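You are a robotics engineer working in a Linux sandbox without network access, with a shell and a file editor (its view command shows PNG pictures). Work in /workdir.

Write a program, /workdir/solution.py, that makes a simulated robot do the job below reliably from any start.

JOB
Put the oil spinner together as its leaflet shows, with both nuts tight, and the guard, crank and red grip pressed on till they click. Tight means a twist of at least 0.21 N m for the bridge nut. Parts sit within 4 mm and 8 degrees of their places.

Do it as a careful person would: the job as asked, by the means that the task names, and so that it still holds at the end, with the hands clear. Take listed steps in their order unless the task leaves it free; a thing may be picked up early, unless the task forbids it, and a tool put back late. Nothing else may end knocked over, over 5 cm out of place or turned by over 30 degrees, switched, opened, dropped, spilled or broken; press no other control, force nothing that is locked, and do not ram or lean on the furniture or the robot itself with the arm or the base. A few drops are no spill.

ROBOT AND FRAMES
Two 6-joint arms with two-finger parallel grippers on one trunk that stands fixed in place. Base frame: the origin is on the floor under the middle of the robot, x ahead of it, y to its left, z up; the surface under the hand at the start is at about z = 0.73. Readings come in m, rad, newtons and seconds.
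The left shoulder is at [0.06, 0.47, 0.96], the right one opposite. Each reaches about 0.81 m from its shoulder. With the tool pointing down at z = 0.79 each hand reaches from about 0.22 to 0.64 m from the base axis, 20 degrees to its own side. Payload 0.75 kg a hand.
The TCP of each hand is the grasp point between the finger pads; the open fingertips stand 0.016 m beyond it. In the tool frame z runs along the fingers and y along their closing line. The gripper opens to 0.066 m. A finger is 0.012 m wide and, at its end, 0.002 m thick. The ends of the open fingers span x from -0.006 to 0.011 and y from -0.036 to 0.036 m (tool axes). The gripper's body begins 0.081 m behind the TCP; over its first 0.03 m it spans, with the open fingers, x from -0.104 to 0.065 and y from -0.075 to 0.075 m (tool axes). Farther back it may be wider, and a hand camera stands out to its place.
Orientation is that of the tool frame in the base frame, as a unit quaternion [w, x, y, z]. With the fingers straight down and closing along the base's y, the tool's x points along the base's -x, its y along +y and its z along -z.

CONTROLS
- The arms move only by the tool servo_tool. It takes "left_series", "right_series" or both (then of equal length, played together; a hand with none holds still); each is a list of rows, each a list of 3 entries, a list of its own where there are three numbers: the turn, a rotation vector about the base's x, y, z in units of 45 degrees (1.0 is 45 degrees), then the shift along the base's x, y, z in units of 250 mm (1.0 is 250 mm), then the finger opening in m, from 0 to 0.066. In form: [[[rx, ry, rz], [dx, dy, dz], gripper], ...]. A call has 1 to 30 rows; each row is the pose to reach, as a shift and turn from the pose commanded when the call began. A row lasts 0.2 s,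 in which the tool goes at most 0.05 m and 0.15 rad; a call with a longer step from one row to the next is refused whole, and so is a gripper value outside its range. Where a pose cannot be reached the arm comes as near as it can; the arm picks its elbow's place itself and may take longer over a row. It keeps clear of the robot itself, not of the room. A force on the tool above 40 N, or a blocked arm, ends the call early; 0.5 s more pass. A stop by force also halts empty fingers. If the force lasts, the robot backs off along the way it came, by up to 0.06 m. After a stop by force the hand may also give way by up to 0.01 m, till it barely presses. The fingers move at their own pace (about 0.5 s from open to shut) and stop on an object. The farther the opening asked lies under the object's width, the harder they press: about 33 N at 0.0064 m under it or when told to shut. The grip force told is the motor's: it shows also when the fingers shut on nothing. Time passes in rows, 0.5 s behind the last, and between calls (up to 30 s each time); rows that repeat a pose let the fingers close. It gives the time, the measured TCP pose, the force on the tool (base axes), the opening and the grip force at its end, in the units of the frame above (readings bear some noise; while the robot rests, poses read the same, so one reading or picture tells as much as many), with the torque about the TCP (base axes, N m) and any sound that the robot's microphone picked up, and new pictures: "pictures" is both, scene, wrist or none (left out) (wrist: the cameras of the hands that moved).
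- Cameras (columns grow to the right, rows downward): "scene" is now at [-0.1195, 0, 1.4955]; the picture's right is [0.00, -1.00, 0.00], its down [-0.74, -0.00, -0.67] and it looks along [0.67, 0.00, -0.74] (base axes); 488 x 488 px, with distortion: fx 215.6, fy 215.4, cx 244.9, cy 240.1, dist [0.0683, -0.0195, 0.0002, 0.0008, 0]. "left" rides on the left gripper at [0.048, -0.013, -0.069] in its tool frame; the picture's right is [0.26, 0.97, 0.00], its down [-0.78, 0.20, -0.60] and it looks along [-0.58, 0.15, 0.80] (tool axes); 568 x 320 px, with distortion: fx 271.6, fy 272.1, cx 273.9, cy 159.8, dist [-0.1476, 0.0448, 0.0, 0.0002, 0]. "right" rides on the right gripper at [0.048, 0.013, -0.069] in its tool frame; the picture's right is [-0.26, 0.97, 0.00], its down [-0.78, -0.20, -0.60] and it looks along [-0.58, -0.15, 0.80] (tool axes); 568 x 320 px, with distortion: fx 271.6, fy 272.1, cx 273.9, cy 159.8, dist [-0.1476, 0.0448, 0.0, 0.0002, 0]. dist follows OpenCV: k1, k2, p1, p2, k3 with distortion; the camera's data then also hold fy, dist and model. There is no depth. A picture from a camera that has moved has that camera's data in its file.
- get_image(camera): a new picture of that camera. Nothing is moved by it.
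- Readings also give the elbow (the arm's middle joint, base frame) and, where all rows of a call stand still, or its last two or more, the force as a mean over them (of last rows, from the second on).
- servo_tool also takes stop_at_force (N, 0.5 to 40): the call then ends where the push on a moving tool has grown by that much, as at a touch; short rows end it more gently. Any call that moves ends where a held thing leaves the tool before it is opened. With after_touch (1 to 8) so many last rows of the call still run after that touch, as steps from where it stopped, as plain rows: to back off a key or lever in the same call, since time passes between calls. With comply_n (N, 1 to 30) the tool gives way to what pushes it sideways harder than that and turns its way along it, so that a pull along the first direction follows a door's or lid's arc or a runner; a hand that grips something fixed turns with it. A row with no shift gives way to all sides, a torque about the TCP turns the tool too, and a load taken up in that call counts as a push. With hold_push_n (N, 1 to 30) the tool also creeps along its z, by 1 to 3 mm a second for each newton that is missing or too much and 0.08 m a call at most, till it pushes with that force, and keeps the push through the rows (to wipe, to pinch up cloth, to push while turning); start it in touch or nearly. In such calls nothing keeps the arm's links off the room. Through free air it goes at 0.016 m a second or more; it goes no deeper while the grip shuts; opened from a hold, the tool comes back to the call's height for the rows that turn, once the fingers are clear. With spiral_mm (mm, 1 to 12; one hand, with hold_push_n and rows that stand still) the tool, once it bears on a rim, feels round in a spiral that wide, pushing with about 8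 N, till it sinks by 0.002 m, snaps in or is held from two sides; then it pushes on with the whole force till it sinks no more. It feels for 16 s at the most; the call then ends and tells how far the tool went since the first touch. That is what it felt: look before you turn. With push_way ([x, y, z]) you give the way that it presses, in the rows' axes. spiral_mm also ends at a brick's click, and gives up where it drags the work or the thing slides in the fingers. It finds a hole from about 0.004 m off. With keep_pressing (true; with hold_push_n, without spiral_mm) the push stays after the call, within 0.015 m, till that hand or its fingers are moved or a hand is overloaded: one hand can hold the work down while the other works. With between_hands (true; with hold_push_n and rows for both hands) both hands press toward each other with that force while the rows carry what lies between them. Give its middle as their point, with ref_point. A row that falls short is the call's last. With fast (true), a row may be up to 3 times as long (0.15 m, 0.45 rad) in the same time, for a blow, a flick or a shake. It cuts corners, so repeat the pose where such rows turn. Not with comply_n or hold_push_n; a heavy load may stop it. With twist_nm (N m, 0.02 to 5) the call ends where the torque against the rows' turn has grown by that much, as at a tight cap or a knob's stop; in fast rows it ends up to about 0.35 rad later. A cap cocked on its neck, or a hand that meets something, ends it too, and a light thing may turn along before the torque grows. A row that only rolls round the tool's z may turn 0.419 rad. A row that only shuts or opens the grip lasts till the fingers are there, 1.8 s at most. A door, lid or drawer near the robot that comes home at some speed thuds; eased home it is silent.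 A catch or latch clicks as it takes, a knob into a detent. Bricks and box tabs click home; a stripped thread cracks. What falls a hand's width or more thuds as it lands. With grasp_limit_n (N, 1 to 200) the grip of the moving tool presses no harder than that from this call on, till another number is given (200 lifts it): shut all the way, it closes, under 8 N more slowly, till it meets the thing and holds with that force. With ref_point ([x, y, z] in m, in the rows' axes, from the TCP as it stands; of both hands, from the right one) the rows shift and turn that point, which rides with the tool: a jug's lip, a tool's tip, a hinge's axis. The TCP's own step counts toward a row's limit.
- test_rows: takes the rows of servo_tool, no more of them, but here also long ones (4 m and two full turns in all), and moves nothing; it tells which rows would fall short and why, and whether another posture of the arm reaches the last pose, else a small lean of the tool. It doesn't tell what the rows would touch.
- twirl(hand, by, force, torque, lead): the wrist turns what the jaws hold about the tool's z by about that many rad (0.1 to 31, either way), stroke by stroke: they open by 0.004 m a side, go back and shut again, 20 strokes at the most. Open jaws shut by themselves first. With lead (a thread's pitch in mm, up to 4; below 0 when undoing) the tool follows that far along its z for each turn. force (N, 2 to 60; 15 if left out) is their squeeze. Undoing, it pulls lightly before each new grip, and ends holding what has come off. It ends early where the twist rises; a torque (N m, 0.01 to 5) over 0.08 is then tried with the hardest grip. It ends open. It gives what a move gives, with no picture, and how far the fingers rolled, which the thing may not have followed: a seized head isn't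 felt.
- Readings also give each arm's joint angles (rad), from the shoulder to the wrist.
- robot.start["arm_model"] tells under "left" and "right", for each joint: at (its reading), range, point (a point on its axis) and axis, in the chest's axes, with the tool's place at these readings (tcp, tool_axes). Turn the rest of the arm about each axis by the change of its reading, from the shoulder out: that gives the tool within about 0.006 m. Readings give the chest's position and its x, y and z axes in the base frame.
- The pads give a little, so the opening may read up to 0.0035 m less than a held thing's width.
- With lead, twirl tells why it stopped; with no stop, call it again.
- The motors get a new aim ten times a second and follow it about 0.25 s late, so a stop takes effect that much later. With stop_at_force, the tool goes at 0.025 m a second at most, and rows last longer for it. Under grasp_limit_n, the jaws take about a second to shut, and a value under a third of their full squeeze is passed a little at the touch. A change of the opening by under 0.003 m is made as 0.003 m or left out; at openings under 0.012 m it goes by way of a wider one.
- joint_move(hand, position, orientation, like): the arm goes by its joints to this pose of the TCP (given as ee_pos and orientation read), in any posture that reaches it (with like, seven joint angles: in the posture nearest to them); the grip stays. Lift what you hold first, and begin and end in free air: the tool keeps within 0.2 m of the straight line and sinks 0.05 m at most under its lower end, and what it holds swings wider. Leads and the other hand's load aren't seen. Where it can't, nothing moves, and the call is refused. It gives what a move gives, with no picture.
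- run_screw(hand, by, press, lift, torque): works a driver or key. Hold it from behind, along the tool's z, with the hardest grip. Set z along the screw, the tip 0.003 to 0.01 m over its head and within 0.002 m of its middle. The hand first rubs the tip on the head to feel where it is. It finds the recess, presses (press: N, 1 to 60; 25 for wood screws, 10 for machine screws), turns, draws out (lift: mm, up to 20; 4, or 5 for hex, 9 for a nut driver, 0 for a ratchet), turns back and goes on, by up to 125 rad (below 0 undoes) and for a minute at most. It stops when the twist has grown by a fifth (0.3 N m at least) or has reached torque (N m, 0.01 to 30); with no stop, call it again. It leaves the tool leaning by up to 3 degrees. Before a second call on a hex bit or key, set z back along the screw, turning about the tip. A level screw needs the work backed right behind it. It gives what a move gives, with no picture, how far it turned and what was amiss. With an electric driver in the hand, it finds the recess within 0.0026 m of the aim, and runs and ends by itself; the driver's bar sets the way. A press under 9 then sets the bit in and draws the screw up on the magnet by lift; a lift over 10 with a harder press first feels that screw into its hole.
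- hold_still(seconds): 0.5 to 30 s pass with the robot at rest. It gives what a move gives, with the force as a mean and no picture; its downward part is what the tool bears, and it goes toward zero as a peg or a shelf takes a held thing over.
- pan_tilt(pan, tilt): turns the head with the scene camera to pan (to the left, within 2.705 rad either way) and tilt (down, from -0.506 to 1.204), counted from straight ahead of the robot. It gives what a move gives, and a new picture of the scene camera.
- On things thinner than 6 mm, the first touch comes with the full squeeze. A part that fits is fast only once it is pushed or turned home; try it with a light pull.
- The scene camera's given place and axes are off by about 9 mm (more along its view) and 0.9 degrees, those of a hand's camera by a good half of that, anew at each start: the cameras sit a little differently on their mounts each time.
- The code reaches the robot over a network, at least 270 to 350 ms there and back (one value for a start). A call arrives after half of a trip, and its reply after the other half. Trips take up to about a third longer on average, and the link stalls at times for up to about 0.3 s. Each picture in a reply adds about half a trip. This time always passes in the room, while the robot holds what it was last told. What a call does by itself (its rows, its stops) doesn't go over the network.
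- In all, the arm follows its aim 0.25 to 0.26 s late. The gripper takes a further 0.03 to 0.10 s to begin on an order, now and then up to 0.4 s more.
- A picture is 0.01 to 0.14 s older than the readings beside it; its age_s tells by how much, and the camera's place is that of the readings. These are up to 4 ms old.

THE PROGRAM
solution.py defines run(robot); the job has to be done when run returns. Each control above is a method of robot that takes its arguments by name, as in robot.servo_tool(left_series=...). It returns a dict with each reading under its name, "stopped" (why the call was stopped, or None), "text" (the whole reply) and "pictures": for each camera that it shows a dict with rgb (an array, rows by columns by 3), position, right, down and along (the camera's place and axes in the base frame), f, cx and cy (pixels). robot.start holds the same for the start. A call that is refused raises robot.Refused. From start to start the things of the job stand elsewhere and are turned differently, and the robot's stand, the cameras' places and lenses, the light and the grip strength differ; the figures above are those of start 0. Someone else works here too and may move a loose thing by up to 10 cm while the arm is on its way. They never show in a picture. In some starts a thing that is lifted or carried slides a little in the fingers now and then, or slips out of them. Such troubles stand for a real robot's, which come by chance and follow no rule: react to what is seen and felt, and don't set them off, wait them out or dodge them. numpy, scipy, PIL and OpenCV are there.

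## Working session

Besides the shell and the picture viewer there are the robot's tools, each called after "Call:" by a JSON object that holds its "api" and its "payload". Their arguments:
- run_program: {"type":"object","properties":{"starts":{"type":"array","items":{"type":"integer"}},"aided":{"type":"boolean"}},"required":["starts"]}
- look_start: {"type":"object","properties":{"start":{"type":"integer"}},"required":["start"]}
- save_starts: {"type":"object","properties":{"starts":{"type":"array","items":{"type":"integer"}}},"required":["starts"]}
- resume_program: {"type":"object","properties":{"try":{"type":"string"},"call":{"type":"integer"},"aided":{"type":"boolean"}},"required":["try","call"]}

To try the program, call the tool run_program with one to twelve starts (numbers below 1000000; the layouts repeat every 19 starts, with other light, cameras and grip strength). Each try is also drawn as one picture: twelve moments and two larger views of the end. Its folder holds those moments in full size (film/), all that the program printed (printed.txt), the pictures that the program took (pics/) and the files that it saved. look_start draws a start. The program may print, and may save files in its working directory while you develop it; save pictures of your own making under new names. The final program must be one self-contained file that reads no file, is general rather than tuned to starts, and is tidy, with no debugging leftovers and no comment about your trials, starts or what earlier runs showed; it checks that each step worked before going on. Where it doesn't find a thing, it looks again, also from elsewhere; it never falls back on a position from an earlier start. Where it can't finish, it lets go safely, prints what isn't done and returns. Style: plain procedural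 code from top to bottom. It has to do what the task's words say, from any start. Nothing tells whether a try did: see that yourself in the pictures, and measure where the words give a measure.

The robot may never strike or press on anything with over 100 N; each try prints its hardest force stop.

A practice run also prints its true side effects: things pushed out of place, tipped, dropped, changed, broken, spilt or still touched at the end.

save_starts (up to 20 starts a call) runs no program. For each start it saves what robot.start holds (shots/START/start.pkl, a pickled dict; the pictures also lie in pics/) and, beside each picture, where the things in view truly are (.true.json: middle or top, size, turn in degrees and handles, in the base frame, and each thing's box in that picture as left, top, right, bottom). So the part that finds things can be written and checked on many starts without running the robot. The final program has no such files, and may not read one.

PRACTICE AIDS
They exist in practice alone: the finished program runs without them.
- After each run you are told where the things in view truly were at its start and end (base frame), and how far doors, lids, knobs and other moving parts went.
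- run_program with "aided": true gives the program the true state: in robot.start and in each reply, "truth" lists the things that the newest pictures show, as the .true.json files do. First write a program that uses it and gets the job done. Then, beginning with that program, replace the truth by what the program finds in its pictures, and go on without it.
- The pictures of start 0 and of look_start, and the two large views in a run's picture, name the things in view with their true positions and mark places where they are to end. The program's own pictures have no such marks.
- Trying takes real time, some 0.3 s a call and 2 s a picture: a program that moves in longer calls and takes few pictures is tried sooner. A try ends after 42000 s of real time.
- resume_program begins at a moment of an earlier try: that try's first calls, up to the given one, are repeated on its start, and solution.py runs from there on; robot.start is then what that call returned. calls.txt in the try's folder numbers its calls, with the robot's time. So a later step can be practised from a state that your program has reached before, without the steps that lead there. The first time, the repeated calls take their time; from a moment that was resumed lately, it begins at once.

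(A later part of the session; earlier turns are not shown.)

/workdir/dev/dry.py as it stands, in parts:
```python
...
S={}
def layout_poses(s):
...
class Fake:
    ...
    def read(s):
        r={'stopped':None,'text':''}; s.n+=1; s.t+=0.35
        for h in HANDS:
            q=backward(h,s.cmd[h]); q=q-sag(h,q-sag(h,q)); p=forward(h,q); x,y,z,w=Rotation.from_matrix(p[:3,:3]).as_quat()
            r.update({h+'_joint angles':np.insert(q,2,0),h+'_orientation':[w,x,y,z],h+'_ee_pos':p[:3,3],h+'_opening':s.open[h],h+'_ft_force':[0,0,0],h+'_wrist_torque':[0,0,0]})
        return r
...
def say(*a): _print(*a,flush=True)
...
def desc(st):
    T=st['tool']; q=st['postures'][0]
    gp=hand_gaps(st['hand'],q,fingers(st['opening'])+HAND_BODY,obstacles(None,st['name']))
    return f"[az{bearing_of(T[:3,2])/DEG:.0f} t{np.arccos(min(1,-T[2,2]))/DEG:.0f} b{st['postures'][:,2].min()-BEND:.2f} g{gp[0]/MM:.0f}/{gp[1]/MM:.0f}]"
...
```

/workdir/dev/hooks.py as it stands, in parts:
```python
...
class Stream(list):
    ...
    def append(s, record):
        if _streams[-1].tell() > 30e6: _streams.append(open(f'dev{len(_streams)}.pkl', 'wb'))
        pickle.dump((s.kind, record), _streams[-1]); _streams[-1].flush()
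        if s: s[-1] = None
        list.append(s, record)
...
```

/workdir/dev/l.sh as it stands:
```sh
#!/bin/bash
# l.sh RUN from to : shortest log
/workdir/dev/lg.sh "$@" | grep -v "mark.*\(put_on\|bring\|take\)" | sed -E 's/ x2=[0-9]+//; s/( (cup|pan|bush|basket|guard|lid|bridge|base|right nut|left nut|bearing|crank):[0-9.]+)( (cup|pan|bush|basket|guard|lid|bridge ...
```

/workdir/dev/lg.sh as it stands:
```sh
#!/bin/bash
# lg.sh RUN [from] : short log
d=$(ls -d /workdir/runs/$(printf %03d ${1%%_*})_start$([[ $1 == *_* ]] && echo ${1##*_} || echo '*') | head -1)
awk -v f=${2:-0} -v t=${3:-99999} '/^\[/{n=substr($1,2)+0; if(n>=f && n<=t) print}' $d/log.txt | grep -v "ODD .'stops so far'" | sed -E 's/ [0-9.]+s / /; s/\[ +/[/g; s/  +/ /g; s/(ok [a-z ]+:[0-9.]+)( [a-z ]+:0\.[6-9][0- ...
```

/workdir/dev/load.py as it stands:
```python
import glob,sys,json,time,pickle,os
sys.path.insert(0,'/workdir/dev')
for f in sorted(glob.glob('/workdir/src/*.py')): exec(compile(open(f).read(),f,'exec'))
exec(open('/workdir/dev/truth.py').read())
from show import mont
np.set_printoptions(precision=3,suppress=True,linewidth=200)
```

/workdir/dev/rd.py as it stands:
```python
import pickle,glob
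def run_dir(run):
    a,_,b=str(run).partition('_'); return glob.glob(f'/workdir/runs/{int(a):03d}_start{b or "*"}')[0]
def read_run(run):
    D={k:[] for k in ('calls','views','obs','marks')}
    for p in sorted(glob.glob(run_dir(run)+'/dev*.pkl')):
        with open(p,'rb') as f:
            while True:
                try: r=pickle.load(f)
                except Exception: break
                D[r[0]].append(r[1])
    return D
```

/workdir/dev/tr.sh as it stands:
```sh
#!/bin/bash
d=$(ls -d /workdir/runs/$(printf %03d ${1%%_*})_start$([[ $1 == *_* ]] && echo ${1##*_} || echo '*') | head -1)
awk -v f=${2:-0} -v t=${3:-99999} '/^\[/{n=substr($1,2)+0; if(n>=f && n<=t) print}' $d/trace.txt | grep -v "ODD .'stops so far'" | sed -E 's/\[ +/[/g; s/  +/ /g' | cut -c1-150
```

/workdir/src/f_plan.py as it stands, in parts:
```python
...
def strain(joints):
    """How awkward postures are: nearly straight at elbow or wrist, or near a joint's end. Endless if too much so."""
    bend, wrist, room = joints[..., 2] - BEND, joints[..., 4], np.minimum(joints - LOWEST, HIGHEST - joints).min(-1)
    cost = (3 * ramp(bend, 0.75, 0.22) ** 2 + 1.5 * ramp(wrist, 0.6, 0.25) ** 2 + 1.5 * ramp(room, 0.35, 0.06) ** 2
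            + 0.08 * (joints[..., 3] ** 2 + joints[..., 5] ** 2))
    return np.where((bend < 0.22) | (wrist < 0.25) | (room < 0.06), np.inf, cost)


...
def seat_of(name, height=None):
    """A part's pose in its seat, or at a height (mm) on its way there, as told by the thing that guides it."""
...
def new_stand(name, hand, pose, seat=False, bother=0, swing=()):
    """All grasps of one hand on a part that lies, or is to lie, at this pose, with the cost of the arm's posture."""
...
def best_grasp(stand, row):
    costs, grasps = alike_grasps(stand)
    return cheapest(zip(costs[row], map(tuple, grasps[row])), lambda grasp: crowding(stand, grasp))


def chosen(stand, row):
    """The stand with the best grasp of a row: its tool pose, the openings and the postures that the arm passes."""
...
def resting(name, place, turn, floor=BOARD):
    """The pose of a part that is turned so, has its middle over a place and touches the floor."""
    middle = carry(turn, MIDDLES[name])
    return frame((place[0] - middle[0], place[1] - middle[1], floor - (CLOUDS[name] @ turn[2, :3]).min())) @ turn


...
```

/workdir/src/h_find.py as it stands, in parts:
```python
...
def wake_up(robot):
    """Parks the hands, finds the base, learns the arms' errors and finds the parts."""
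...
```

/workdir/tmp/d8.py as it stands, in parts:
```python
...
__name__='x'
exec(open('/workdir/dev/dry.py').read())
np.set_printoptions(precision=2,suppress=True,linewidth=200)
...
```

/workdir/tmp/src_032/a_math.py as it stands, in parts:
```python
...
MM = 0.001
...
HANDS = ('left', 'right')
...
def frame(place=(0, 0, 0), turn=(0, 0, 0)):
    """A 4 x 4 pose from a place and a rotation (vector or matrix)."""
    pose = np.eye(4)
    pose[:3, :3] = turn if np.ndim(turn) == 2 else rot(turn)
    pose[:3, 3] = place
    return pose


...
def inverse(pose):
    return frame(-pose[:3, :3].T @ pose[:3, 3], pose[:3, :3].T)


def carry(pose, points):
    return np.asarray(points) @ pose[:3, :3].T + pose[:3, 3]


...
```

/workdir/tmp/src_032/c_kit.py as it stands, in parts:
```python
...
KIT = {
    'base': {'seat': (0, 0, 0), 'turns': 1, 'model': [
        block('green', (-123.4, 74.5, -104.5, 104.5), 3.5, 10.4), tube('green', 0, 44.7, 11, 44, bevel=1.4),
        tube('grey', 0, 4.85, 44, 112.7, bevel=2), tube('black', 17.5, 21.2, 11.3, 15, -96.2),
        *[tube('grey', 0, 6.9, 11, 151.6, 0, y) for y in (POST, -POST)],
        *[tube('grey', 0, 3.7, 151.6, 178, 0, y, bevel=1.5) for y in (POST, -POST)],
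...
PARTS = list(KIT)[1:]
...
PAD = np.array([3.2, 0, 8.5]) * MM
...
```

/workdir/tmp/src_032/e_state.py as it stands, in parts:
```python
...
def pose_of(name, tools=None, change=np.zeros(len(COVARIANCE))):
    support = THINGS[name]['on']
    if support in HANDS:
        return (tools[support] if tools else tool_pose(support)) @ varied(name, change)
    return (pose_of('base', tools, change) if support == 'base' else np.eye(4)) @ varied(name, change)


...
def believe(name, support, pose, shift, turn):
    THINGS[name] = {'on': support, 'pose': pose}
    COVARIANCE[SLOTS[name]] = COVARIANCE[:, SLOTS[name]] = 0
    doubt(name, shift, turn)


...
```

Call:
{"api": "run_program", "payload": {"starts": [97,101,108,110,113,98,99], "aided": true}}

```text
start 97: the program ran to its end; ended at 2920 s after 1438 calls; force stops 0; side effects: none; picture: runs/032_start97/film.png
truly, at the start (base frame, m): drip cup middle [0.587, 0.353, 0.751], turned -96.0 degrees; oil pan middle [0.423, 0.248, 0.752], turned 180.0 degrees; thrust bush middle [0.646, 0.369, 0.745], turned -15.0 degrees; spin basket middle [0.418, -0.185, 0.797], turned -90.0 degrees; spinner lid middle [0.568, -0.188, 0.75], turned 12.0 degrees; bridge bar middle [0.388, 0.02, 0.744], turned -90.0 degrees; top bearing middle [0.517, 0.384, 0.748], turned 73.0 degrees; splash guard middle [0.596, 0.226, 0.771], turned -81.0 degrees; bridge nut middle [0.448, -0.277, 0.745], turned 41.0 degrees; bridge nut middle [0.374, -0.367, 0.745], turned -90.0 degrees; crank middle [0.513, -0.367, 0.752], turned 71.0 degrees; crank grip middle [0.586, -0.299, 0.749], turned 144.0 degrees; beige work board middle [0.508, 0.02, 0.738], turned -90.0 degrees; spinner base middle [0.559, 0.02, 0.827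], turned -90.0 degrees
truly, at the end (base frame, m): drip cup middle [0.484, 0.02, 0.763], turned -98.0 degrees; oil pan middle [0.568, 0.019, 0.796], turned -92.0 degrees; spin basket middle [0.581, 0.018, 0.869], turned 168.0 degrees; spinner lid middle [0.581, 0.018, 0.874], turned -30.0 degrees; bridge bar middle [0.581, 0.017, 0.896], turned -91.0 degrees; top bearing middle [0.581, 0.018, 0.901], turned -81.0 degrees; splash guard middle [0.581, 0.018, 0.835], turned -81.0 degrees; bridge nut middle [0.583, 0.106, 0.909], turned 76.0 degrees; bridge nut middle [0.58, -0.07, 0.909], turned -175.0 degrees; crank middle [0.605, 0.016, 0.93], turned -96.0 degrees; crank grip middle [0.631, 0.013, 0.944], turned -138.0 degrees; bag spout middle [0.628, -0.505, 0.763], turned -90.0 degrees
basket: the basket is not where it was; looking again
the spinner is put together

start 101: the program ran to its end; ended at 2678 s after 1240 calls; force stops 0; side effects: none; picture: runs/032_start101/film.png
truly, at the start (base frame, m): drip cup middle [0.441, 0.507, 0.749], turned 175.0 degrees; oil pan middle [0.373, 0.298, 0.752], turned 180.0 degrees; thrust bush middle [0.566, 0.414, 0.745], turned -86.0 degrees; spin basket middle [0.355, -0.131, 0.797], turned -123.0 degrees; spinner lid middle [0.543, -0.145, 0.75], turned -90.0 degrees; bridge bar middle [0.316, 0.072, 0.744], turned -98.0 degrees; top bearing middle [0.611, 0.445, 0.748], turned -83.0 degrees; splash guard middle [0.543, 0.295, 0.771], turned -90.0 degrees; bridge nut middle [0.378, -0.253, 0.745], turned 17.0 degrees; bridge nut middle [0.391, -0.335, 0.745], turned 83.0 degrees; crank middle [0.451, -0.317, 0.752], turned -177.0 degrees; crank grip middle [0.645, -0.258, 0.741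], turned -15.0 degrees; beige work board middle [0.458, 0.07, 0.738], turned -90.0 degrees; spinner base middle [0.509, 0.07, 0.827], turned -90.0 degrees; spinner leaflet middle [0.766, 0.107, 0.863], turned -88.0 degrees
truly, at the end (base frame, m): drip cup middle [0.436, 0.07, 0.763], turned 72.0 degrees; oil pan middle [0.519, 0.069, 0.796], turned -91.0 degrees; spin basket middle [0.532, 0.069, 0.869], turned -94.0 degrees; spinner lid middle [0.532, 0.07, 0.874], turned -130.0 degrees; bridge bar middle [0.531, 0.068, 0.896], turned -90.0 degrees; top bearing middle [0.531, 0.069, 0.901], turned 147.0 degrees; splash guard middle [0.532, 0.069, 0.835], turned -136.0 degrees; bridge nut middle [0.533, 0.157, 0.909], turned 46.0 degrees; bridge nut middle [0.531, -0.019, 0.909], turned 13.0 degrees; crank middle [0.555, 0.069, 0.93], turned -89.0 degrees; crank grip middle [0.581, 0.069, 0.945], turned -162.0 degrees; bag spout middle [0.578, -0.455, 0.763], turned -90.0 degrees; spacer sleeve middle [0.633, -0.525, 0.797], turned -90.0 degrees; ring arm middle [0.553, -0.653, 0.738], turned 0.0 degrees
the spinner is put together

start 108: the program ran to its end; ended at 3088 s after 1456 calls; force stops 0; side effects: none; picture: runs/032_start108/film.png
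truly, at the start (base frame, m): drip cup middle [0.517, 0.367, 0.751], turned 151.0 degrees; oil pan middle [0.423, 0.248, 0.752], turned 180.0 degrees; thrust bush middle [0.583, 0.412, 0.745], turned -110.0 degrees; spin basket middle [0.44, -0.172, 0.797], turned 21.0 degrees; spinner lid middle [0.593, -0.195, 0.75], turned -90.0 degrees; bridge bar middle [0.388, 0.02, 0.744], turned -90.0 degrees; top bearing middle [0.44, 0.499, 0.74], turned 119.0 degrees; splash guard middle [0.593, 0.245, 0.771], turned -90.0 degrees; bridge nut middle [0.406, -0.35, 0.745], turned -177.0 degrees; bridge nut middle [0.575, -0.4, 0.745], turned 101.0 degrees; crank middle [0.505, -0.345, 0.752], turned -46.0 degrees; crank grip middle [0.636, -0.338, 0.749], turned 131.0 degrees; beige work board middle [0.508, 0.02, 0.738], turned -90.0 degrees; spinner base middle [0.559, 0.02, 0.827], turned -90.0 degrees
truly, at the end (base frame, m): drip cup middle [0.486, 0.02, 0.763], turned -179.0 degrees; oil pan middle [0.571, 0.019, 0.796], turned -91.0 degrees; spin basket middle [0.583, 0.019, 0.869], turned 126.0 degrees; spinner lid middle [0.584, 0.019, 0.874], turned -48.0 degrees; bridge bar middle [0.582, 0.018, 0.896], turned -90.0 degrees; top bearing middle [0.582, 0.018, 0.901], turned -8.0 degrees; splash guard middle [0.584, 0.018, 0.835], turned -162.0 degrees; bridge nut middle [0.584, 0.107, 0.909], turned -49.0 degrees; bridge nut middle [0.582, -0.069, 0.909], turned 83.0 degrees; crank middle [0.606, 0.018, 0.93], turned -91.0 degrees; crank grip middle [0.632, 0.017, 0.945], turned 70.0 degrees
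pan: the left arm stopped short: out of reach; looking again
pan: the left arm stopped short: out of reach; looking again
bearing: the bearing did not stay where it was put; looking again
the spinner is put together

start 110: the program ran to its end; ended at 2770 s after 1239 calls; force stops 0; side effects: none; picture: runs/032_start110/film.png
truly, at the start (base frame, m): drip cup middle [0.31, 0.331, 0.751], turned -70.0 degrees; oil pan middle [0.373, 0.198, 0.752], turned 180.0 degrees; thrust bush middle [0.436, 0.31, 0.745], turned -134.0 degrees; spin basket middle [0.368, -0.235, 0.797], turned -90.0 degrees; spinner lid middle [0.549, -0.264, 0.75], turned -171.0 degrees; bridge bar middle [0.338, -0.03, 0.744], turned -90.0 degrees; top bearing middle [0.444, 0.443, 0.74], turned -171.0 degrees; splash guard middle [0.543, 0.195, 0.771], turned -90.0 degrees; bridge nut middle [0.373, -0.335, 0.745], turned 23.0 degrees; bridge nut middle [0.391, -0.444, 0.745], turned 36.0 degrees; crank middle [0.485, -0.388, 0.752], turned 92.0 degrees; crank grip middle [0.485, -0.554, 0.741], turned -89.0 degrees; spinner base middle [0.508, -0.03, 0.827], turned -90.0 degrees; beige work board middle [0.458, -0.03, 0.738], turned -90.0 degrees; spinner leaflet middle [0.755, -0.106, 0.863], turned -87.0 degrees
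truly, at the end (base frame, m): drip cup middle [0.437, -0.031, 0.763], turned -1.0 degrees; oil pan middle [0.521, -0.031, 0.796], turned -91.0 degrees; spin basket middle [0.534, -0.031, 0.869], turned -41.0 degrees; spinner lid middle [0.533, -0.032, 0.874], turned -111.0 degrees; bridge bar middle [0.533, -0.032, 0.896], turned -90.0 degrees; top bearing middle [0.533, -0.031, 0.901], turned 104.0 degrees; splash guard middle [0.534, -0.032, 0.835], turned -164.0 degrees; bridge nut middle [0.533, -0.119, 0.909], turned 89.0 degrees; bridge nut middle [0.534, 0.057, 0.909], turned 175.0 degrees; crank middle [0.557, -0.032, 0.93], turned -92.0 degrees; crank grip middle [0.583, -0.033, 0.945], turned 115.0 degrees; bag spout middle [0.578, -0.555, 0.763], turned -90.0 degrees; spacer sleeve middle [0.633, -0.625, 0.797], turned -90.0 degrees
bearing: the bearing did not stay where it was put; looking again
the spinner is put together

start 113: the program ran to its end; ended at 3372 s after 1462 calls; force stops 1, the hardest at 40 N; side effects: none; picture: runs/032_start113/film.png
truly, at the start (base frame, m): drip cup middle [0.459, 0.407, 0.749], turned -13.0 degrees; oil pan middle [0.423, 0.198, 0.752], turned 180.0 degrees; thrust bush middle [0.574, 0.3, 0.745], turned -33.0 degrees; spin basket middle [0.418, -0.235, 0.797], turned -90.0 degrees; spinner lid middle [0.576, -0.267, 0.75], turned 166.0 degrees; bridge bar middle [0.388, -0.03, 0.744], turned -90.0 degrees; top bearing middle [0.599, 0.445, 0.74], turned 26.0 degrees; splash guard middle [0.593, 0.195, 0.771], turned -90.0 degrees; bridge nut middle [0.428, -0.327, 0.745], turned 158.0 degrees; bridge nut middle [0.512, -0.466, 0.743], turned 65.0 degrees; crank middle [0.54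, -0.385, 0.752], turned -95.0 degrees; crank grip middle [0.656, -0.411, 0.749], turned 142.0 degrees; beige work board middle [0.508, -0.03, 0.738], turned -90.0 degrees; spinner base middle [0.558, -0.03, 0.827], turned -90.0 degrees
truly, at the end (base frame, m): drip cup middle [0.485, -0.029, 0.763], turned -130.0 degrees; oil pan middle [0.569, -0.029, 0.796], turned -90.0 degrees; spin basket middle [0.582, -0.029, 0.869], turned 172.0 degrees; spinner lid middle [0.583, -0.029, 0.874], turned 125.0 degrees; bridge bar middle [0.582, -0.03, 0.896], turned -90.0 degrees; top bearing middle [0.582, -0.029, 0.901], turned 76.0 degrees; splash guard middle [0.582, -0.029, 0.835], turned -160.0 degrees; bridge nut middle [0.583, -0.117, 0.909], turned -145.0 degrees; bridge nut middle [0.582, 0.059, 0.909], turned -153.0 degrees; crank middle [0.605, -0.03, 0.93], turned -92.0 degrees; crank grip middle [0.631, -0.031, 0.945], turned 101.0 degrees
pan: the left arm stopped short: out of reach; looking again
pan: the left arm stopped short: stopped in row 9 (left hand): the arm was blocked; the commanded pose is now the measured one; looking again
pan: the left arm stopped short: stopped in row 5 (left hand): the force on the tool passed its limit at 40 N (the readings are from after the stop); the commanded pose is now the measured one; looking again
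basket: the right arm stopped short: stopped in row 8 (right hand): the held thing left the tool; the commanded pose is now the measured one; looking again
bearing: the bearing did not stay where it was put; looking again
bearing: the right arm stopped short: out of reach; looking again
the spinner is put together

start 98: the program ran to its end; ended at 2400 s after 1119 calls; force stops 0; side effects: none; picture: runs/032_start98/film.png
truly, at the start (base frame, m): drip cup middle [0.35, 0.468, 0.751], turned 87.0 degrees; oil pan middle [0.273, 0.348, 0.752], turned 180.0 degrees; thrust bush middle [0.282, 0.556, 0.742], turned -14.0 degrees; spin basket middle [0.276, -0.104, 0.797], turned -100.0 degrees; spinner lid middle [0.443, -0.095, 0.75], turned -90.0 degrees; bridge bar middle [0.238, 0.12, 0.744], turned -90.0 degrees; top bearing middle [0.508, 0.523, 0.748], turned -69.0 degrees; splash guard middle [0.451, 0.336, 0.771], turned -90.0 degrees; bridge nut middle [0.275, -0.227, 0.745], turned 2.0 degrees; bridge nut middle [0.277, -0.316, 0.743], turned -5.0 degrees; crank middle [0.385, -0.259, 0.752], turned 142.0 degrees; crank grip middle [0.497, -0.293, 0.749], turned -139.0 degrees; spinner base middle [0.409, 0.12, 0.827], turned -90.0 degrees; beige work board middle [0.358, 0.12, 0.738], turned -90.0 degrees; spinner leaflet middle [0.65, 0.132, 0.863], turned -90.0 degrees
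truly, at the end (base frame, m): drip cup middle [0.335, 0.12, 0.763], turned 87.0 degrees; oil pan middle [0.42, 0.12, 0.796], turned -90.0 degrees; spin basket middle [0.433, 0.12, 0.869], turned -104.0 degrees; spinner lid middle [0.434, 0.12, 0.874], turned -39.0 degrees; bridge bar middle [0.432, 0.121, 0.896], turned -90.0 degrees; top bearing middle [0.432, 0.12, 0.901], turned -168.0 degrees; splash guard middle [0.433, 0.12, 0.835], turned -111.0 degrees; bridge nut middle [0.434, 0.032, 0.909], turned -79.0 degrees; bridge nut middle [0.432, 0.208, 0.909], turned 179.0 degrees; crank middle [0.456, 0.12, 0.93], turned -90.0 degrees; crank grip middle [0.482, 0.12, 0.945], turned 51.0 degrees; spacer sleeve middle [0.533, -0.475, 0.797], turned -90.0 degrees; bag spout middle [0.478, -0.405, 0.763], turned -90.0 degrees; ring arm middle [0.453, -0.603, 0.738], turned 0.0 degrees
basket: the left arm stopped short: stopped in row 7 (left hand): the held thing left the tool; the commanded pose is now the measured one; looking again
the spinner is put together

start 99: the program ran to its end; ended at 2393 s after 1096 calls; force stops 0; side effects: none; picture: runs/032_start99/film.png
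truly, at the start (base frame, m): drip cup middle [0.566, 0.304, 0.751], turned 61.0 degrees; oil pan middle [0.323, 0.198, 0.752], turned 180.0 degrees; thrust bush middle [0.286, 0.362, 0.745], turned 84.0 degrees; spin basket middle [0.318, -0.235, 0.797], turned -90.0 degrees; spinner lid middle [0.479, -0.276, 0.75], turned 178.0 degrees; bridge bar middle [0.288, -0.03, 0.744], turned -90.0 degrees; top bearing middle [0.385, 0.316, 0.748], turned 63.0 degrees; splash guard middle [0.493, 0.195, 0.771], turned -90.0 degrees; bridge nut middle [0.314, -0.326, 0.745], turned 39.0 degrees; bridge nut middle [0.285, -0.467, 0.742], turned 42.0 degrees; crank middle [0.411, -0.404, 0.752], turned 26.0 degrees; crank grip middle [0.528, -0.52, 0.741], turned 57.0 degrees; spinner base middle [0.458, -0.03, 0.827], turned -90.0 degrees; beige work board middle [0.408, -0.03, 0.738], turned -90.0 degrees; spinner leaflet middle [0.711, 0.038, 0.863], turned -96.0 degrees
truly, at the end (base frame, m): drip cup middle [0.387, -0.031, 0.763], turned 61.0 degrees; oil pan middle [0.471, -0.031, 0.796], turned -89.0 degrees; spin basket middle [0.483, -0.03, 0.869], turned -27.0 degrees; spinner lid middle [0.484, -0.03, 0.874], turned -102.0 degrees; bridge bar middle [0.483, -0.031, 0.896], turned -90.0 degrees; top bearing middle [0.482, -0.031, 0.901], turned -174.0 degrees; splash guard middle [0.484, -0.031, 0.835], turned -161.0 degrees; bridge nut middle [0.483, -0.118, 0.909], turned 133.0 degrees; bridge nut middle [0.483, 0.058, 0.909], turned -160.0 degrees; crank middle [0.506, -0.029, 0.93], turned -86.0 degrees; crank grip middle [0.532, -0.027, 0.945], turned -46.0 degrees; bag spout middle [0.528, -0.554, 0.763], turned -90.0 degrees; spacer sleeve middle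 [0.583, -0.625, 0.797], turned -90.0 degrees
the spinner is put together
```

```bash
cd /workdir; for s in 108 113; do echo == $s; dev/l.sh 32_$s | awk '/install pan/{f=1} /install bush/{f=0} f' | grep -v "obs.* ok \(base\|pan\)" | cut -c1-150; grep ODD runs/032_start$s/log.txt | cut -c1-220; done
```

```text
== 108
[279] mark13 >> install pan
[279] PLAN pan left seat | s 0.5 az -100 slant 40 at [420.3 237.4 738.1] | s 1.1 az -10 slant 40 at [582.1 23.1 782.0] 0.2s
[304] mark17 >> slide_on pan
[345] mark18 >> let_go pan
[349] ODD {'left hand out of reach, approached as far as the arm can': 'row 3 (row 3: the arm would meet the other arm; short by 0.006 m and 0.0 rad)'
[349] PRINT pan: the left arm stopped short: out of reach; looking again
[349] mark19 >> recover pan
[350] ODD {'left hand out of reach, approached as far as the arm can': 'row 1 (row 1: the arm would meet the other arm; short by 0.012 m and 0.0 rad)'
[350] PRINT pan: the left arm stopped short: out of reach; looking again
[350] mark20 >> recover pan
[355] mark21 >> inspect pan
[349] ODD {'left hand out of reach, approached as far as the arm can': 'row 3 (row 3: the arm would meet the other arm; short by 0.006 m and 0.0 rad)'}
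[350] ODD {'left hand out of reach, approached as far as the arm can': 'row 1 (row 1: the arm would meet the other arm; short by 0.012 m and 0.0 rad)'}
[553] ODD {'heard': 'snap'}
[1389] ODD {'heard': 'snap'}
[1441] ODD {'heard': 'snap'}
== 113
[179] mark10 >> install pan
[179] PLAN pan left seat | s 0.6 az -160 slant 40 at [424.5 186.3 738.0] | s 1.0 az -70 slant 40 at [584.5 -28.9 782.0] 11.1s
[203] mark14 >> slide_on pan
[225] ODD {'left hand out of reach, approached as far as the arm can': 'row 1 (row 1: joint 2 at its end (1 is at the shoulder); short by 0.033 m and 
[225] PRINT pan: the left arm stopped short: out of reach; looking again
[225] mark15 >> recover pan
[227] mark16 >> put_down pan
[230] ODD {'stopped': 'stopped in row 9 (left hand): the arm was blocked; the commanded pose is now the measured one', 'stopped in row 9 (left hand)':
[230] PRINT pan: the left arm stopped short: stopped in row 9 (left hand): the arm was blocked; the commanded pose is now the measured one; looking ag
[230] mark17 >> recover pan
[231] ODD {'stopped': 'stopped in row 5 (left hand): the force on the tool passed its limit at 40 N (the readings are from after the stop); the comman
[231] PRINT pan: the left arm stopped short: stopped in row 5 (left hand): the force on the tool passed its limit at 40 N (the readings are from after
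[231] mark18 >> recover pan
[233] mark19 >> put_down pan
[242] mark20 >> let_go pan
[259] obs88 spot pan 0.51[444. 290.] 0.39[560. 222.] 0.38[588. 194.] 0.35[472. 394.]
[263] obs89 recognise 0.75 pan@table [451.1 302.5 752. ] tilt 0.0 yaw -61.7 | err [1.1 0.5 -0. ] T0 Y-61
[263] PLAN pan left seat | s 0.5 az -132 slant 40 at [457.4 291.5 738.1] | s 1.0 az -70 slant 40 at [584.3 -29.5 782.0] 9.8s
[284] mark24 >> slide_on pan
[313] mark25 >> let_go pan
[225] ODD {'left hand out of reach, approached as far as the arm can': 'row 1 (row 1: joint 2 at its end (1 is at the shoulder); short by 0.033 m and 0.07 rad)'}
[230] ODD {'stopped': 'stopped in row 9 (left hand): the arm was blocked; the commanded pose is now the measured one', 'stopped in row 9 (left hand)': 'the arm was blocked; the com
[231] ODD {'stopped': 'stopped in row 5 (left hand): the force on the tool passed its limit at 40 N (the readings are from after the stop); the commanded pose is now the measured o
[399] ODD {'stopped': 'stopped in row 8 (right hand): the held thing left the tool; the commanded pose is now the measured one', 'stopped in row 8 (right hand)': 'the held thing le
[554] ODD {'heard': 'snap'}
[1208] ODD {'right hand out of reach, approached as far as the arm can': 'row 2 (row 2: the arm is stretched; short by 0.005 m and 0.0 rad)'}
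[1398] ODD {'heard': 'snap'}
[1447] ODD {'heard': 'snap'}
```

```bash
cd /workdir && dev/tr.sh 32_113 200 245; dev/l.sh 32_113 196 262; cat dev/calls.py | head -30
```

```text
[203] l glide want [-2.2 5.5 -6.8] miss [-7.6 7.6 2.4] 0.4d z=121.4 F [1.2 -1.9 -2.3] 
[203] >> slide_on pan
[204] l settle want [7.6 -7.6 -3.4] miss [-6.8 7.5 -7.4] 1.0d z=110.6 F [5.6 -5.1 4.0] 
[205] l settle want [6.8 -7.5 7.4] miss [-7.6 8.3 -4.5] 0.5d z=113.5 F [3.7 -3.2 -3.0] 
[206] l settle want [7.6 -8.3 4.5] miss [-10.5 10.5 -4.8] 1.6d z=113.2 F [-0.1 -1.2 3.0] 
[207] l settle want [10.5 -10.5 4.8] miss [-10.0 8.4 -9.1] 1.3d z=108.9 F [-7.0 6.4 4.3] 
[208] l settle want [10.0 -8.4 9.1] miss [-3.0 4.1 11.5] 1.9d z=129.5 F [-1.9 1.2 -0.5] 
[209] l settle want [3.0 -4.1 -11.5] miss [-11.5 7.6 -17.7] 2.9d z=100.3 F [-3.2 3.4 7.7] 
[210] l settle want [11.5 -7.6 17.7] miss [-5.9 6.9 -7.1] 1.4d z=110.9 F [1.1 -1.6 -0.5] 
[211] l settle want [5.9 -6.9 7.1] miss [-6.4 8.9 1.3] 1.0d z=119.3 F [-1.3 0.8 -2.5] 
[212] l settle want [6.4 -8.9 -1.3] miss [-6.9 8.9 -7.6] 0.7d z=110.4 F [-2.1 3.1 3.9] 
[213] l settle want [6.9 -8.9 7.6] miss [-8.3 9.7 -4.4] 0.9d z=113.6 F [-3.5 2.3 -0.9] 
[216] l settle want [5.9 -6.7 0.8] miss [-21.2 17.8 -2.9] 1.0d z=113.1 F [-1.9 1.0 0.5] 
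[217] l settle want [21.2 -17.8 2.9] miss [-19.2 16.1 -4.5] 0.4d z=111.5 F [-1.4 -0.9 5.0] 
[218] l settle want [19.2 -16.1 4.5] miss [-21.6 17.4 -6.1] 0.9d z=109.9 F [-4.8 2.7 3.3] 
[219] l settle want [21.6 -17.4 6.1] miss [-17.5 15.7 -6.6] 0.6d z=109.4 F [1.8 -4.2 1.6] 
[220] l settle want [17.5 -15.7 6.6] miss [-20.0 16.6 -5.6] 0.5d z=110.4 F [1.8 -4.3 -1.9] 
[221] l settle want [20.0 -16.6 5.6] miss [-14.2 15.2 15.0] 2.5d z=131.0 F [0.6 -2.5 -1.1] 
[222] l settle want [14.2 -15.2 -15.0] miss [-26.3 18.3 -23.4] 3.2d z=92.6 F [5.6 -8.6 5.5] 
[223] l settle want [26.3 -18.3 23.4] miss [-11.3 15.7 23.6] 3.8d z=139.6 F [-1.8 -0.3 -1.9] 
[224] l settle want [11.3 -15.7 -23.6] miss [-28.7 19.7 -29.7] 3.6d z=86.3 F [-2.2 -1.7 5.3] 
[225] ODD {'left hand out of reach, approached as far as the arm can': 'row 1 (row 1: joint 2 at its end (1 is
[225] >> recover pan
[226] l glide want [0.0 0.0 15.0] miss [-14.4 8.5 -31.2] 4.3d z=70.8 F [5.4 -11.6 2.8] 
[227] l glide want [14.4 -8.5 46.2] miss [1.2 3.7 -4.7] 2.1d z=112.2 F [-0.4 -2.6 -5.5] 
[227] >> put_down pan
[230] ODD {'stopped': 'stopped in row 9 (left hand): the arm was blocked; the commanded pose is now the measur
[230] >> recover pan
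[231] ODD {'stopped': 'stopped in row 5 (left hand): the force on the tool passed its limit at 40 N (the readi
[231] >> recover pan
[232] l glide want [0.0 0.0 15.0] miss [-2.6 2.1 -5.3] 0.7d z=92.1 F [2.5 -3.8 -3.7] 
[233] l glide want [2.6 -2.1 20.3] miss [-4.0 4.6 -6.8] 0.7d z=105.6 F [8.2 -9.5 -3.4] 
[233] >> put_down pan
[237] l glide want [2.5 5.6 -9.6] miss [0.0 1.0 0.2] 0.3d z=24.8 F [6.1 -3.1 -2.7] 
[238] l glide want [2.6 5.0 -8.9] miss [0.9 3.6 -1.7] 0.8d z=14.1 F [7.6 -1.9 -6.2] 
[239] l glide want [1.8 2.6 -6.1] miss [0.3 2.5 -0.6] 0.7d z=7.4 F [0.1 0.2 1.8] 
[240] l feed want [-0.5 -0.6 -3.1] miss [0.9 -0.5 0.4] 0.3d z=4.7 F [-1.5 -0.3 1.5] 
[241] l feed want [-0.1 0.1 -4.4] miss [0.2 0.7 0.6] 0.1d z=0.9 F [-5.2 3.3 4.9] 
[242] l feed want [-0.1 -0.1 -2.7] miss [0.5 0.0 2.8] 0.2d z=1.0 F [-5.6 1.4 13.8] 
[242] >> let_go pan
[243] l EASE moved [-0.1 0.0 -0.0] open 2.3 F [-3.0 1.0 4.8] T [-24. -5. -2.] lag [0 0 0 2 0 -2]
[244] l SET_GRIP moved [0.1 -0.1 -0.2] open 8.7 F [1.4 -0.9 1.0] T [14. 14. 0.] lag [0 0 0 2 2 -4]
[245] l glide want [-0.3 -0.5 14.0] miss [1.4 0.2 0.7] 0.6d z=32.5 F [-0.8 0.2 -5.3] 
[197] obs80 l ok pan:0.75 pan@left [425.4 200. 779.6] tilt 0.3 yaw -89.4 | err [2.4 1. 0.6] T0 Y-90
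[202] obs81 lr ok pan:0.72 JUMP pan@left [572.5 -32.9 877. ] tilt 10.2 yaw 1.4 | err [0.5 -0.9 -0. ] T10 Y-6
[202] obs82 lr ok pan:0.74 pan@left [572.5 -31.2 876.7] tilt 10.2 yaw -5.4 | err [0.5 0.8 -0.3] T10 Y-6
[203] mark14 >> slide_on pan
[215] obs83 lr ok pan:0.75 JUMP pan@left [564.4 -21.2 866.7] tilt 5.1 yaw -0.1 | err [0.4 1.8 -0.3] T5 Y-1
[215] obs84 lr ok pan:0.76 pan@left [564.4 -21.2 866.8] tilt 5.1 yaw -0.1 | err [0.4 1.8 -0.2] T5 Y-1
[225] ODD {'left hand out of reach, approached as far as the arm can': 'row 1 (row 1: joint 2 at its end (1 is at the shoulder); short by 0.033 m and 
[225] PRINT pan: the left arm stopped short: out of reach; looking again
[225] mark15 >> recover pan
[227] mark16 >> put_down pan
[230] ODD {'stopped': 'stopped in row 9 (left hand): the arm was blocked; the commanded pose is now the measured one', 'stopped in row 9 (left hand)':
[230] PRINT pan: the left arm stopped short: stopped in row 9 (left hand): the arm was blocked; the commanded pose is now the measured one; looking ag
[230] mark17 >> recover pan
[231] ODD {'stopped': 'stopped in row 5 (left hand): the force on the tool passed its limit at 40 N (the readings are from after the stop); the comman
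[231] PRINT pan: the left arm stopped short: stopped in row 5 (left hand): the force on the tool passed its limit at 40 N (the readings are from after
[231] mark18 >> recover pan
[233] mark19 >> put_down pan
[236] obs85 l ok pan:0.68 JUMP pan@left [446.1 287.9 781.1] tilt 30.2 yaw -58.8 | err [2.1 0.9 0.1] T30 Y-68
[242] mark20 >> let_go pan
[248] obs86 l ok pan:0.73 pan@table [451.5 303. 752.1] tilt 0.0 yaw -61.0 | err [1.5 1. 0.1] T0 Y-61
[253] obs87 lr ok base:0.82 base@table [559.9 -29.5 828.7] tilt 0.0 yaw 0.0 | err [0.9 0.5 1.7] T0 Y0
[259] obs88 spot pan 0.51[444. 290.] 0.39[560. 222.] 0.38[588. 194.] 0.35[472. 394.]
import sys; sys.path.insert(0,'/workdir/dev')
from rd import read_run
import numpy as np
np.set_printoptions(precision=3,suppress=True,linewidth=220)
D=read_run(sys.argv[1]); a,b=int(sys.argv[2]),int(sys.argv[3])
prev={}
for c in D['calls']:
    if a-1<=c['n']<=b:
        r=c['r']
        if c['k']=='get_image':
            print(c['n'],'img'); continue
        s=''
        for h in ('left','right'):
            j=np.array(r[h+'_joint angles'])
            if h not in prev or np.abs(prev[h]-j).max()>0.002:
                s+=f" {h[0]} {np.array(r[h+'_ee_pos'])} o{r[h+'_opening']*1000:.0f} F{np.round(r[h+'_ft_force']).astype(int)} q{np.round(np.delete(j,2),2)}"
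            prev[h]=j
        print(c['n'],f"t={r.get('t')}",'/'.join(t for t in c['tag'][-4:] if t not in('f','<lambda>','send')),s)
```

```bash
cd /workdir && dev/l.sh 32_113 263 322 | cut -c1-130; python dev/calls.py 32_113 195 203 | cut -c1-200; cat > tmp/dp.py <<'EOF'
import sys
L=int(sys.argv[1]); name=sys.argv[2].replace('_',' '); sys.argv=sys.argv[:1]
__name__='x'
exec(open('/workdir/dev/dry.py').read())
np.set_printoptions(precision=2,suppress=True,linewidth=200)
S['s']=L%19; S['seed']=L//19; S['rng']=np.random.default_rng(L); S['true']=layout_poses(L); S['sw']=[]; r=Fake()
for n in KIT:
    if n not in S['true']: S['true'][n]=resting(n,S['true']['base'][:2,3]+(-.1,-.33),np.eye(4))
wake_up(r)
for n in PARTS[:PARTS.index(name)]: believe(n,'base',frame(np.array(KIT[n]['seat'])*MM),1,1)
for h in HANDS:
    a,b=new_stand(name,h,pose_of(name)),new_stand(name,h,seat_of(name),True)
    rows=[]
    for row in range(len(a['least'])):
        if b['least'][row]<np.inf:
            cb=best_grasp(b,row)
            if cb[0]<np.inf: rows.append((best_grasp(a,row)[0]+cb[0],cb[0],row))
    for key in (0,1):
      seen={}
      for c in sorted(rows,key=lambda r:r[key]):
        sb=chosen(b,c[2]); hh=tuple(np.round(carry(inverse(sb['pose'])@sb['tool'],PAD)/MM)); hh=(round(np.hypot(*hh[:2])/10),hh[2])
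        seen[hh]=seen.get(hh,0)+1
        if seen[hh]<=2 and c[key]<np.inf: say(h,'total' if key==0 else 'seat only',f'{c[0]:.1f} {c[1]:.1f}',hh,desc(chosen(a,c[2])) if c[0]<np.inf else '',desc(sb),strain(sb['postures']).max().round(1),sb['postures'][0])
EOF
OMP_NUM_THREADS=1 python tmp/dp.py 18 pan | grep -v "far view"; OMP_NUM_THREADS=1 python tmp/dp.py 2 pan | grep -v "far view"
```

```text
[263] obs89 recognise 0.75 pan@table [451.1 302.5 752. ] tilt 0.0 yaw -61.7 | err [1.1 0.5 -0. ] T0 Y-61
[263] obs90 l ok pan:0.77 pan@table [451.4 302.8 752.1] tilt 0.0 yaw -61.5 | err [1.4 0.8 0.1] T0 Y-61
[263] obs91 l ok pan:0.74 pan@table [451.2 302.9 752.1] tilt 0.1 yaw -61.6 | err [1.2 0.9 0.1] T0 Y-61
[263] PLAN pan left seat | s 0.5 az -132 slant 40 at [457.4 291.5 738.1] | s 1.0 az -70 slant 40 at [584.3 -29.5 782.0] 9.8s
[265] obs92 l ok pan:0.69 pan@table [451.8 302.5 752. ] tilt 0.1 yaw -61.9 | err [1.8 0.5 0. ] T0 Y-61
[268] obs93 l ok pan:0.65 pan@table [452. 302.2 752. ] tilt 0.1 yaw -62.0 | err [2. 0.2 -0. ] T0 Y-61
[272] obs94 l ok pan:0.64 pan@table [451.8 302. 752. ] tilt 0.2 yaw -61.9 | err [1.8 -0. -0. ] T0 Y-61
[278] obs95 l ok pan:0.76 pan@left [453.4 303.4 780.8] tilt 0.3 yaw -59.7 | err [2.4 0.4 0.8] T0 Y-60
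[283] obs96 lr ok pan:0.79 pan@left [570.5 -31.1 878.9] tilt 0.1 yaw 0.2 | err [0.5 0.9 -0.1] T0 Y0
[283] obs97 lr ok pan:0.79 pan@left [570.5 -31.1 878.9] tilt 0.1 yaw 0.2 | err [0.5 0.9 -0.1] T0 Y0
[284] mark24 >> slide_on pan
[286] obs98 lr ok pan:0.78 pan@left [570.2 -29.1 869.9] tilt 0.3 yaw 0.0 | err [1.2 -0.1 -0.1] T0 Y0
[286] obs99 lr ok pan:0.80 pan@left [570.2 -29.1 869.8] tilt 0.3 yaw -0.1 | err [1.2 -0.1 -0.2] T0 Y0
[292] obs100 lr ok pan:0.80 pan@left [570.3 -28.9 859.4] tilt 0.7 yaw -0.4 | err [0.3 1.1 -0.6] T1 Y0
[292] obs101 lr ok pan:0.80 pan@left [570.3 -28.9 859.4] tilt 0.7 yaw -0.4 | err [0.3 1.1 -0.6] T1 Y0
[303] obs102 lr ok pan:0.67 pan@left [570.4 -28.9 813.8] tilt 0.9 yaw -0.2 | err [0.4 1.1 -0.2] T1 Y0
[303] obs103 lr ok pan:0.70 pan@left [570.4 -28.9 813.7] tilt 0.9 yaw -0.3 | err [0.4 1.1 -0.3] T1 Y0
[310] obs104 lr ok pan:0.72 pan@left [570.5 -29. 805.1] tilt 0.1 yaw -0.4 | err [0.5 1. -0.9] T0 Y0
[310] obs105 lr ok pan:0.71 pan@left [570.5 -29. 805.1] tilt 0.2 yaw -0.4 | err [0.5 1. -0.9] T0 Y0
[313] mark25 >> let_go pan
[319] obs106 lr ok pan:0.76 pan@base [570.6 -28.5 795.6] tilt 0.1 yaw -0.9 | err [0.6 1.5 -0.4] T0 Y0
[319] obs107 lr ok pan:0.75 pan@base [570.6 -28.4 795.6] tilt 0.2 yaw -1.1 | err [0.6 1.6 -0.4] T0 Y0
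[319] mark26 >> install bush
[319] PLAN bush left seat | s 0.5 az -70 slant 50 at [576.5 299.9 738.0] | s 1.9 az -20 slant 50 at [584.0 -29.2 796.3] 0.2s
194 t=486.1 take/set_grip  l [0.405 0.249 0.766] o4 F[ 4 -2  4] q[ 0.36  0.87  1.39  0.44  1.48 -2.6 ] r [ 0.3   -0.517  1.079] o66 F[0 0 2] q[-0.22 -0.49  1.98  0.04  1.48 -0.22]
195 t=488.2 h_steer/steer/follow  l [0.404 0.25  0.778] o4 F[ 8 -3 -7] q[ 0.36  0.84  1.4   0.44  1.49 -2.57]
196 t=490.3 h_steer/steer/follow  l [0.404 0.25  0.793] o4 F[ 2 -1 -6] q[ 0.36  0.82  1.4   0.44  1.52 -2.57]
197 img
198 t=499.0 bring_over/travel  l [ 0.542 -0.014  1.047] o3 F[-11   8  -6] q[ 0.68  0.83  0.52  0.43  1.1  -0.92]
199 t=503.3 bring_over/travel  l [ 0.524 -0.048  0.891] o2 F[ 2 -2  0] q[ 0.75  0.98  0.7   0.41  0.88 -0.62]
200 t=509.7 bring_over/lend_an_eye/travel  l [ 0.524 -0.048  0.891] o2 F[ 2 -1  0] q[ 0.75  0.98  0.7   0.41  0.88 -0.62] r [ 0.527 -0.165  0.861] o66 F[-6 -4  2] q[ 0.46  0.6   1.45  0.48  0.78 -1.34
201 img
202 img
203 t=515.1 h_steer/steer/follow  l [ 0.518 -0.045  0.887] o2 F[ 1 -2 -2] q[ 0.8   1.13  0.36  0.18  1.17 -0.34]
left total 13.1 7.9 (7, np.float64(16.0)) [az-160 t35 b1.23 g7/30] [az-70 t35 b0.36 g4/15] 2.2 [ 0.78  1.12  0.67  0.35  0.82 -0.61]
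left total 13.2 5.4 (7, np.float64(16.0)) [az-160 t40 b1.16 g7/30] [az-70 t40 b0.57 g3/15] 0.9 [ 0.77  1.06  0.83  0.48  0.66 -0.75]
left seat only inf 4.4 (0, np.float64(14.0))  [az-20 t55 b0.65 g6/12] 1.6 [ 0.88  1.13  0.84 -1.03  0.51  1.29]
left seat only inf 4.9 (0, np.float64(14.0))  [az-20 t50 b0.53 g6/16] 1.9 [ 0.87  1.15  0.75 -0.77  0.58  1.03]
left seat only inf 5.1 (0, np.float64(16.0))  [az-20 t55 b0.65 g8/14] 1.5 [ 0.88  1.12  0.85 -1.02  0.51  1.28]
left seat only inf 5.2 (7, np.float64(16.0))  [az-70 t45 b0.71 g2/15] 0.6 [ 0.76  1.03  0.94  0.67  0.54 -0.93]
left seat only 13.2 5.4 (7, np.float64(16.0)) [az-160 t40 b1.16 g7/30] [az-70 t40 b0.57 g3/15] 0.9 [ 0.77  1.06  0.83  0.48  0.66 -0.75]
left seat only inf 5.5 (0, np.float64(16.0))  [az-20 t55 b0.68 g9/10] 1.6 [ 0.89  1.12  0.87 -1.06  0.5  -1.81]
right seat only inf 2.0 (0, np.float64(14.0))  [az10 t45 b0.73 g6/17] 0.6 [ 0.83  1.02  0.96 -0.79  0.65  1.18]
right seat only inf 2.1 (0, np.float64(14.0))  [az10 t50 b0.82 g6/18] 0.6 [ 0.84  1.01  1.04 -1.01  0.59  1.39]
right seat only inf 2.7 (0, np.float64(16.0))  [az10 t45 b0.73 g8/17] 0.6 [ 0.83  1.02  0.96 -0.79  0.65  1.17]
right seat only inf 2.9 (0, np.float64(16.0))  [az10 t50 b0.82 g8/19] 0.6 [ 0.84  1.01  1.04 -1.01  0.6   1.39]
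right seat only inf 3.7 (7, np.float64(16.0))  [az60 t35 b0.79 g13/23] 0.1 [ 0.74  0.93  1.05  0.32  0.59 -0.52]
right seat only inf 3.7 (7, np.float64(16.0))  [az70 t35 b0.81 g4/15] 0.1 [ 0.7   0.92  1.07  0.49  0.66 -0.84]
left total 4.8 3.3 (0, np.float64(14.0)) [az-100 t40 b1.69 g5/29] [az-10 t40 b0.51 g6/16] 1.3 [ 0.83  1.1   0.77 -0.59  0.78  0.97]
left total 6.0 4.0 (0, np.float64(16.0)) [az-100 t40 b1.69 g7/30] [az-10 t40 b0.50 g8/16] 1.3 [ 0.83  1.09  0.77 -0.59  0.78  0.97]
left total 6.2 5.3 (0, np.float64(14.0)) [az-100 t35 b1.69 g6/29] [az-10 t35 b0.38 g7/16] 2.4 [ 0.82  1.13  0.67 -0.46  0.88 -2.29]
left total 6.5 3.0 (0, np.float64(16.0)) [az-110 t45 b1.57 g7/26] [az-20 t45 b0.77 g8/9] 0.5 [ 0.8   1.    1.   -0.69  0.51  0.95]
left total 8.2 4.1 (7, np.float64(16.0)) [az-160 t30 b1.39 g7/30] [az-70 t30 b0.60 g5/16] 0.4 [ 0.72  1.    0.89  0.33  0.81 -0.67]
left total 8.4 4.3 (7, np.float64(16.0)) [az-150 t30 b1.50 g7/30] [az-60 t30 b0.56 g14/26] 0.5 [ 0.76  1.02  0.85  0.2   0.78 -0.39]
left seat only 6.6 2.3 (0, np.float64(14.0)) [az-110 t45 b1.57 g5/24] [az-20 t45 b0.77 g6/9] 0.5 [ 0.8   1.    1.   -0.69  0.51  0.96]
left seat only inf 2.5 (0, np.float64(14.0))  [az-20 t45 b0.81 g7/14] 0.8 [ 0.81  0.99  1.04 -0.72  0.49 -2.15]
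left seat only 6.5 3.0 (0, np.float64(16.0)) [az-110 t45 b1.57 g7/26] [az-20 t45 b0.77 g8/9] 0.5 [ 0.8   1.    1.   -0.69  0.51  0.95]
left seat only inf 3.2 (0, np.float64(16.0))  [az-20 t45 b0.81 g9/14] 0.8 [ 0.81  0.99  1.04 -0.72  0.49 -2.15]
left seat only 9.0 3.8 (7, np.float64(16.0)) [az-150 t35 b1.44 g7/30] [az-60 t35 b0.73 g13/23] 0.2 [ 0.75  0.96  0.99  0.29  0.62 -0.48]
left seat only 9.1 3.9 (7, np.float64(16.0)) [az-160 t35 b1.32 g7/30] [az-70 t35 b0.75 g4/15] 0.2 [ 0.71  0.95  1.01  0.46  0.68 -0.8 ]
right seat only inf 3.7 (0, np.float64(14.0))  [az20 t50 b0.61 g6/16] 1.4 [ 0.86  1.11  0.82 -0.8   0.55  1.07]
right seat only inf 3.9 (0, np.float64(14.0))  [az20 t55 b0.72 g6/12] 1.3 [ 0.87  1.09  0.91 -1.08  0.48  1.34]
right seat only inf 4.4 (0, np.float64(16.0))  [az20 t50 b0.61 g8/16] 1.3 [ 0.86  1.11  0.83 -0.8   0.55  1.07]
right seat only inf 4.5 (0, np.float64(16.0))  [az20 t55 b0.72 g8/14] 1.3 [ 0.87  1.09  0.92 -1.07  0.48  1.34]
right seat only inf 4.8 (7, np.float64(16.0))  [az70 t40 b0.64 g3/15] 0.6 [ 0.75  1.03  0.89  0.51  0.64 -0.79]
right seat only inf 4.9 (7, np.float64(16.0))  [az60 t40 b0.61 g12/20] 0.6 [ 0.8   1.05  0.86  0.3   0.57 -0.45]
```

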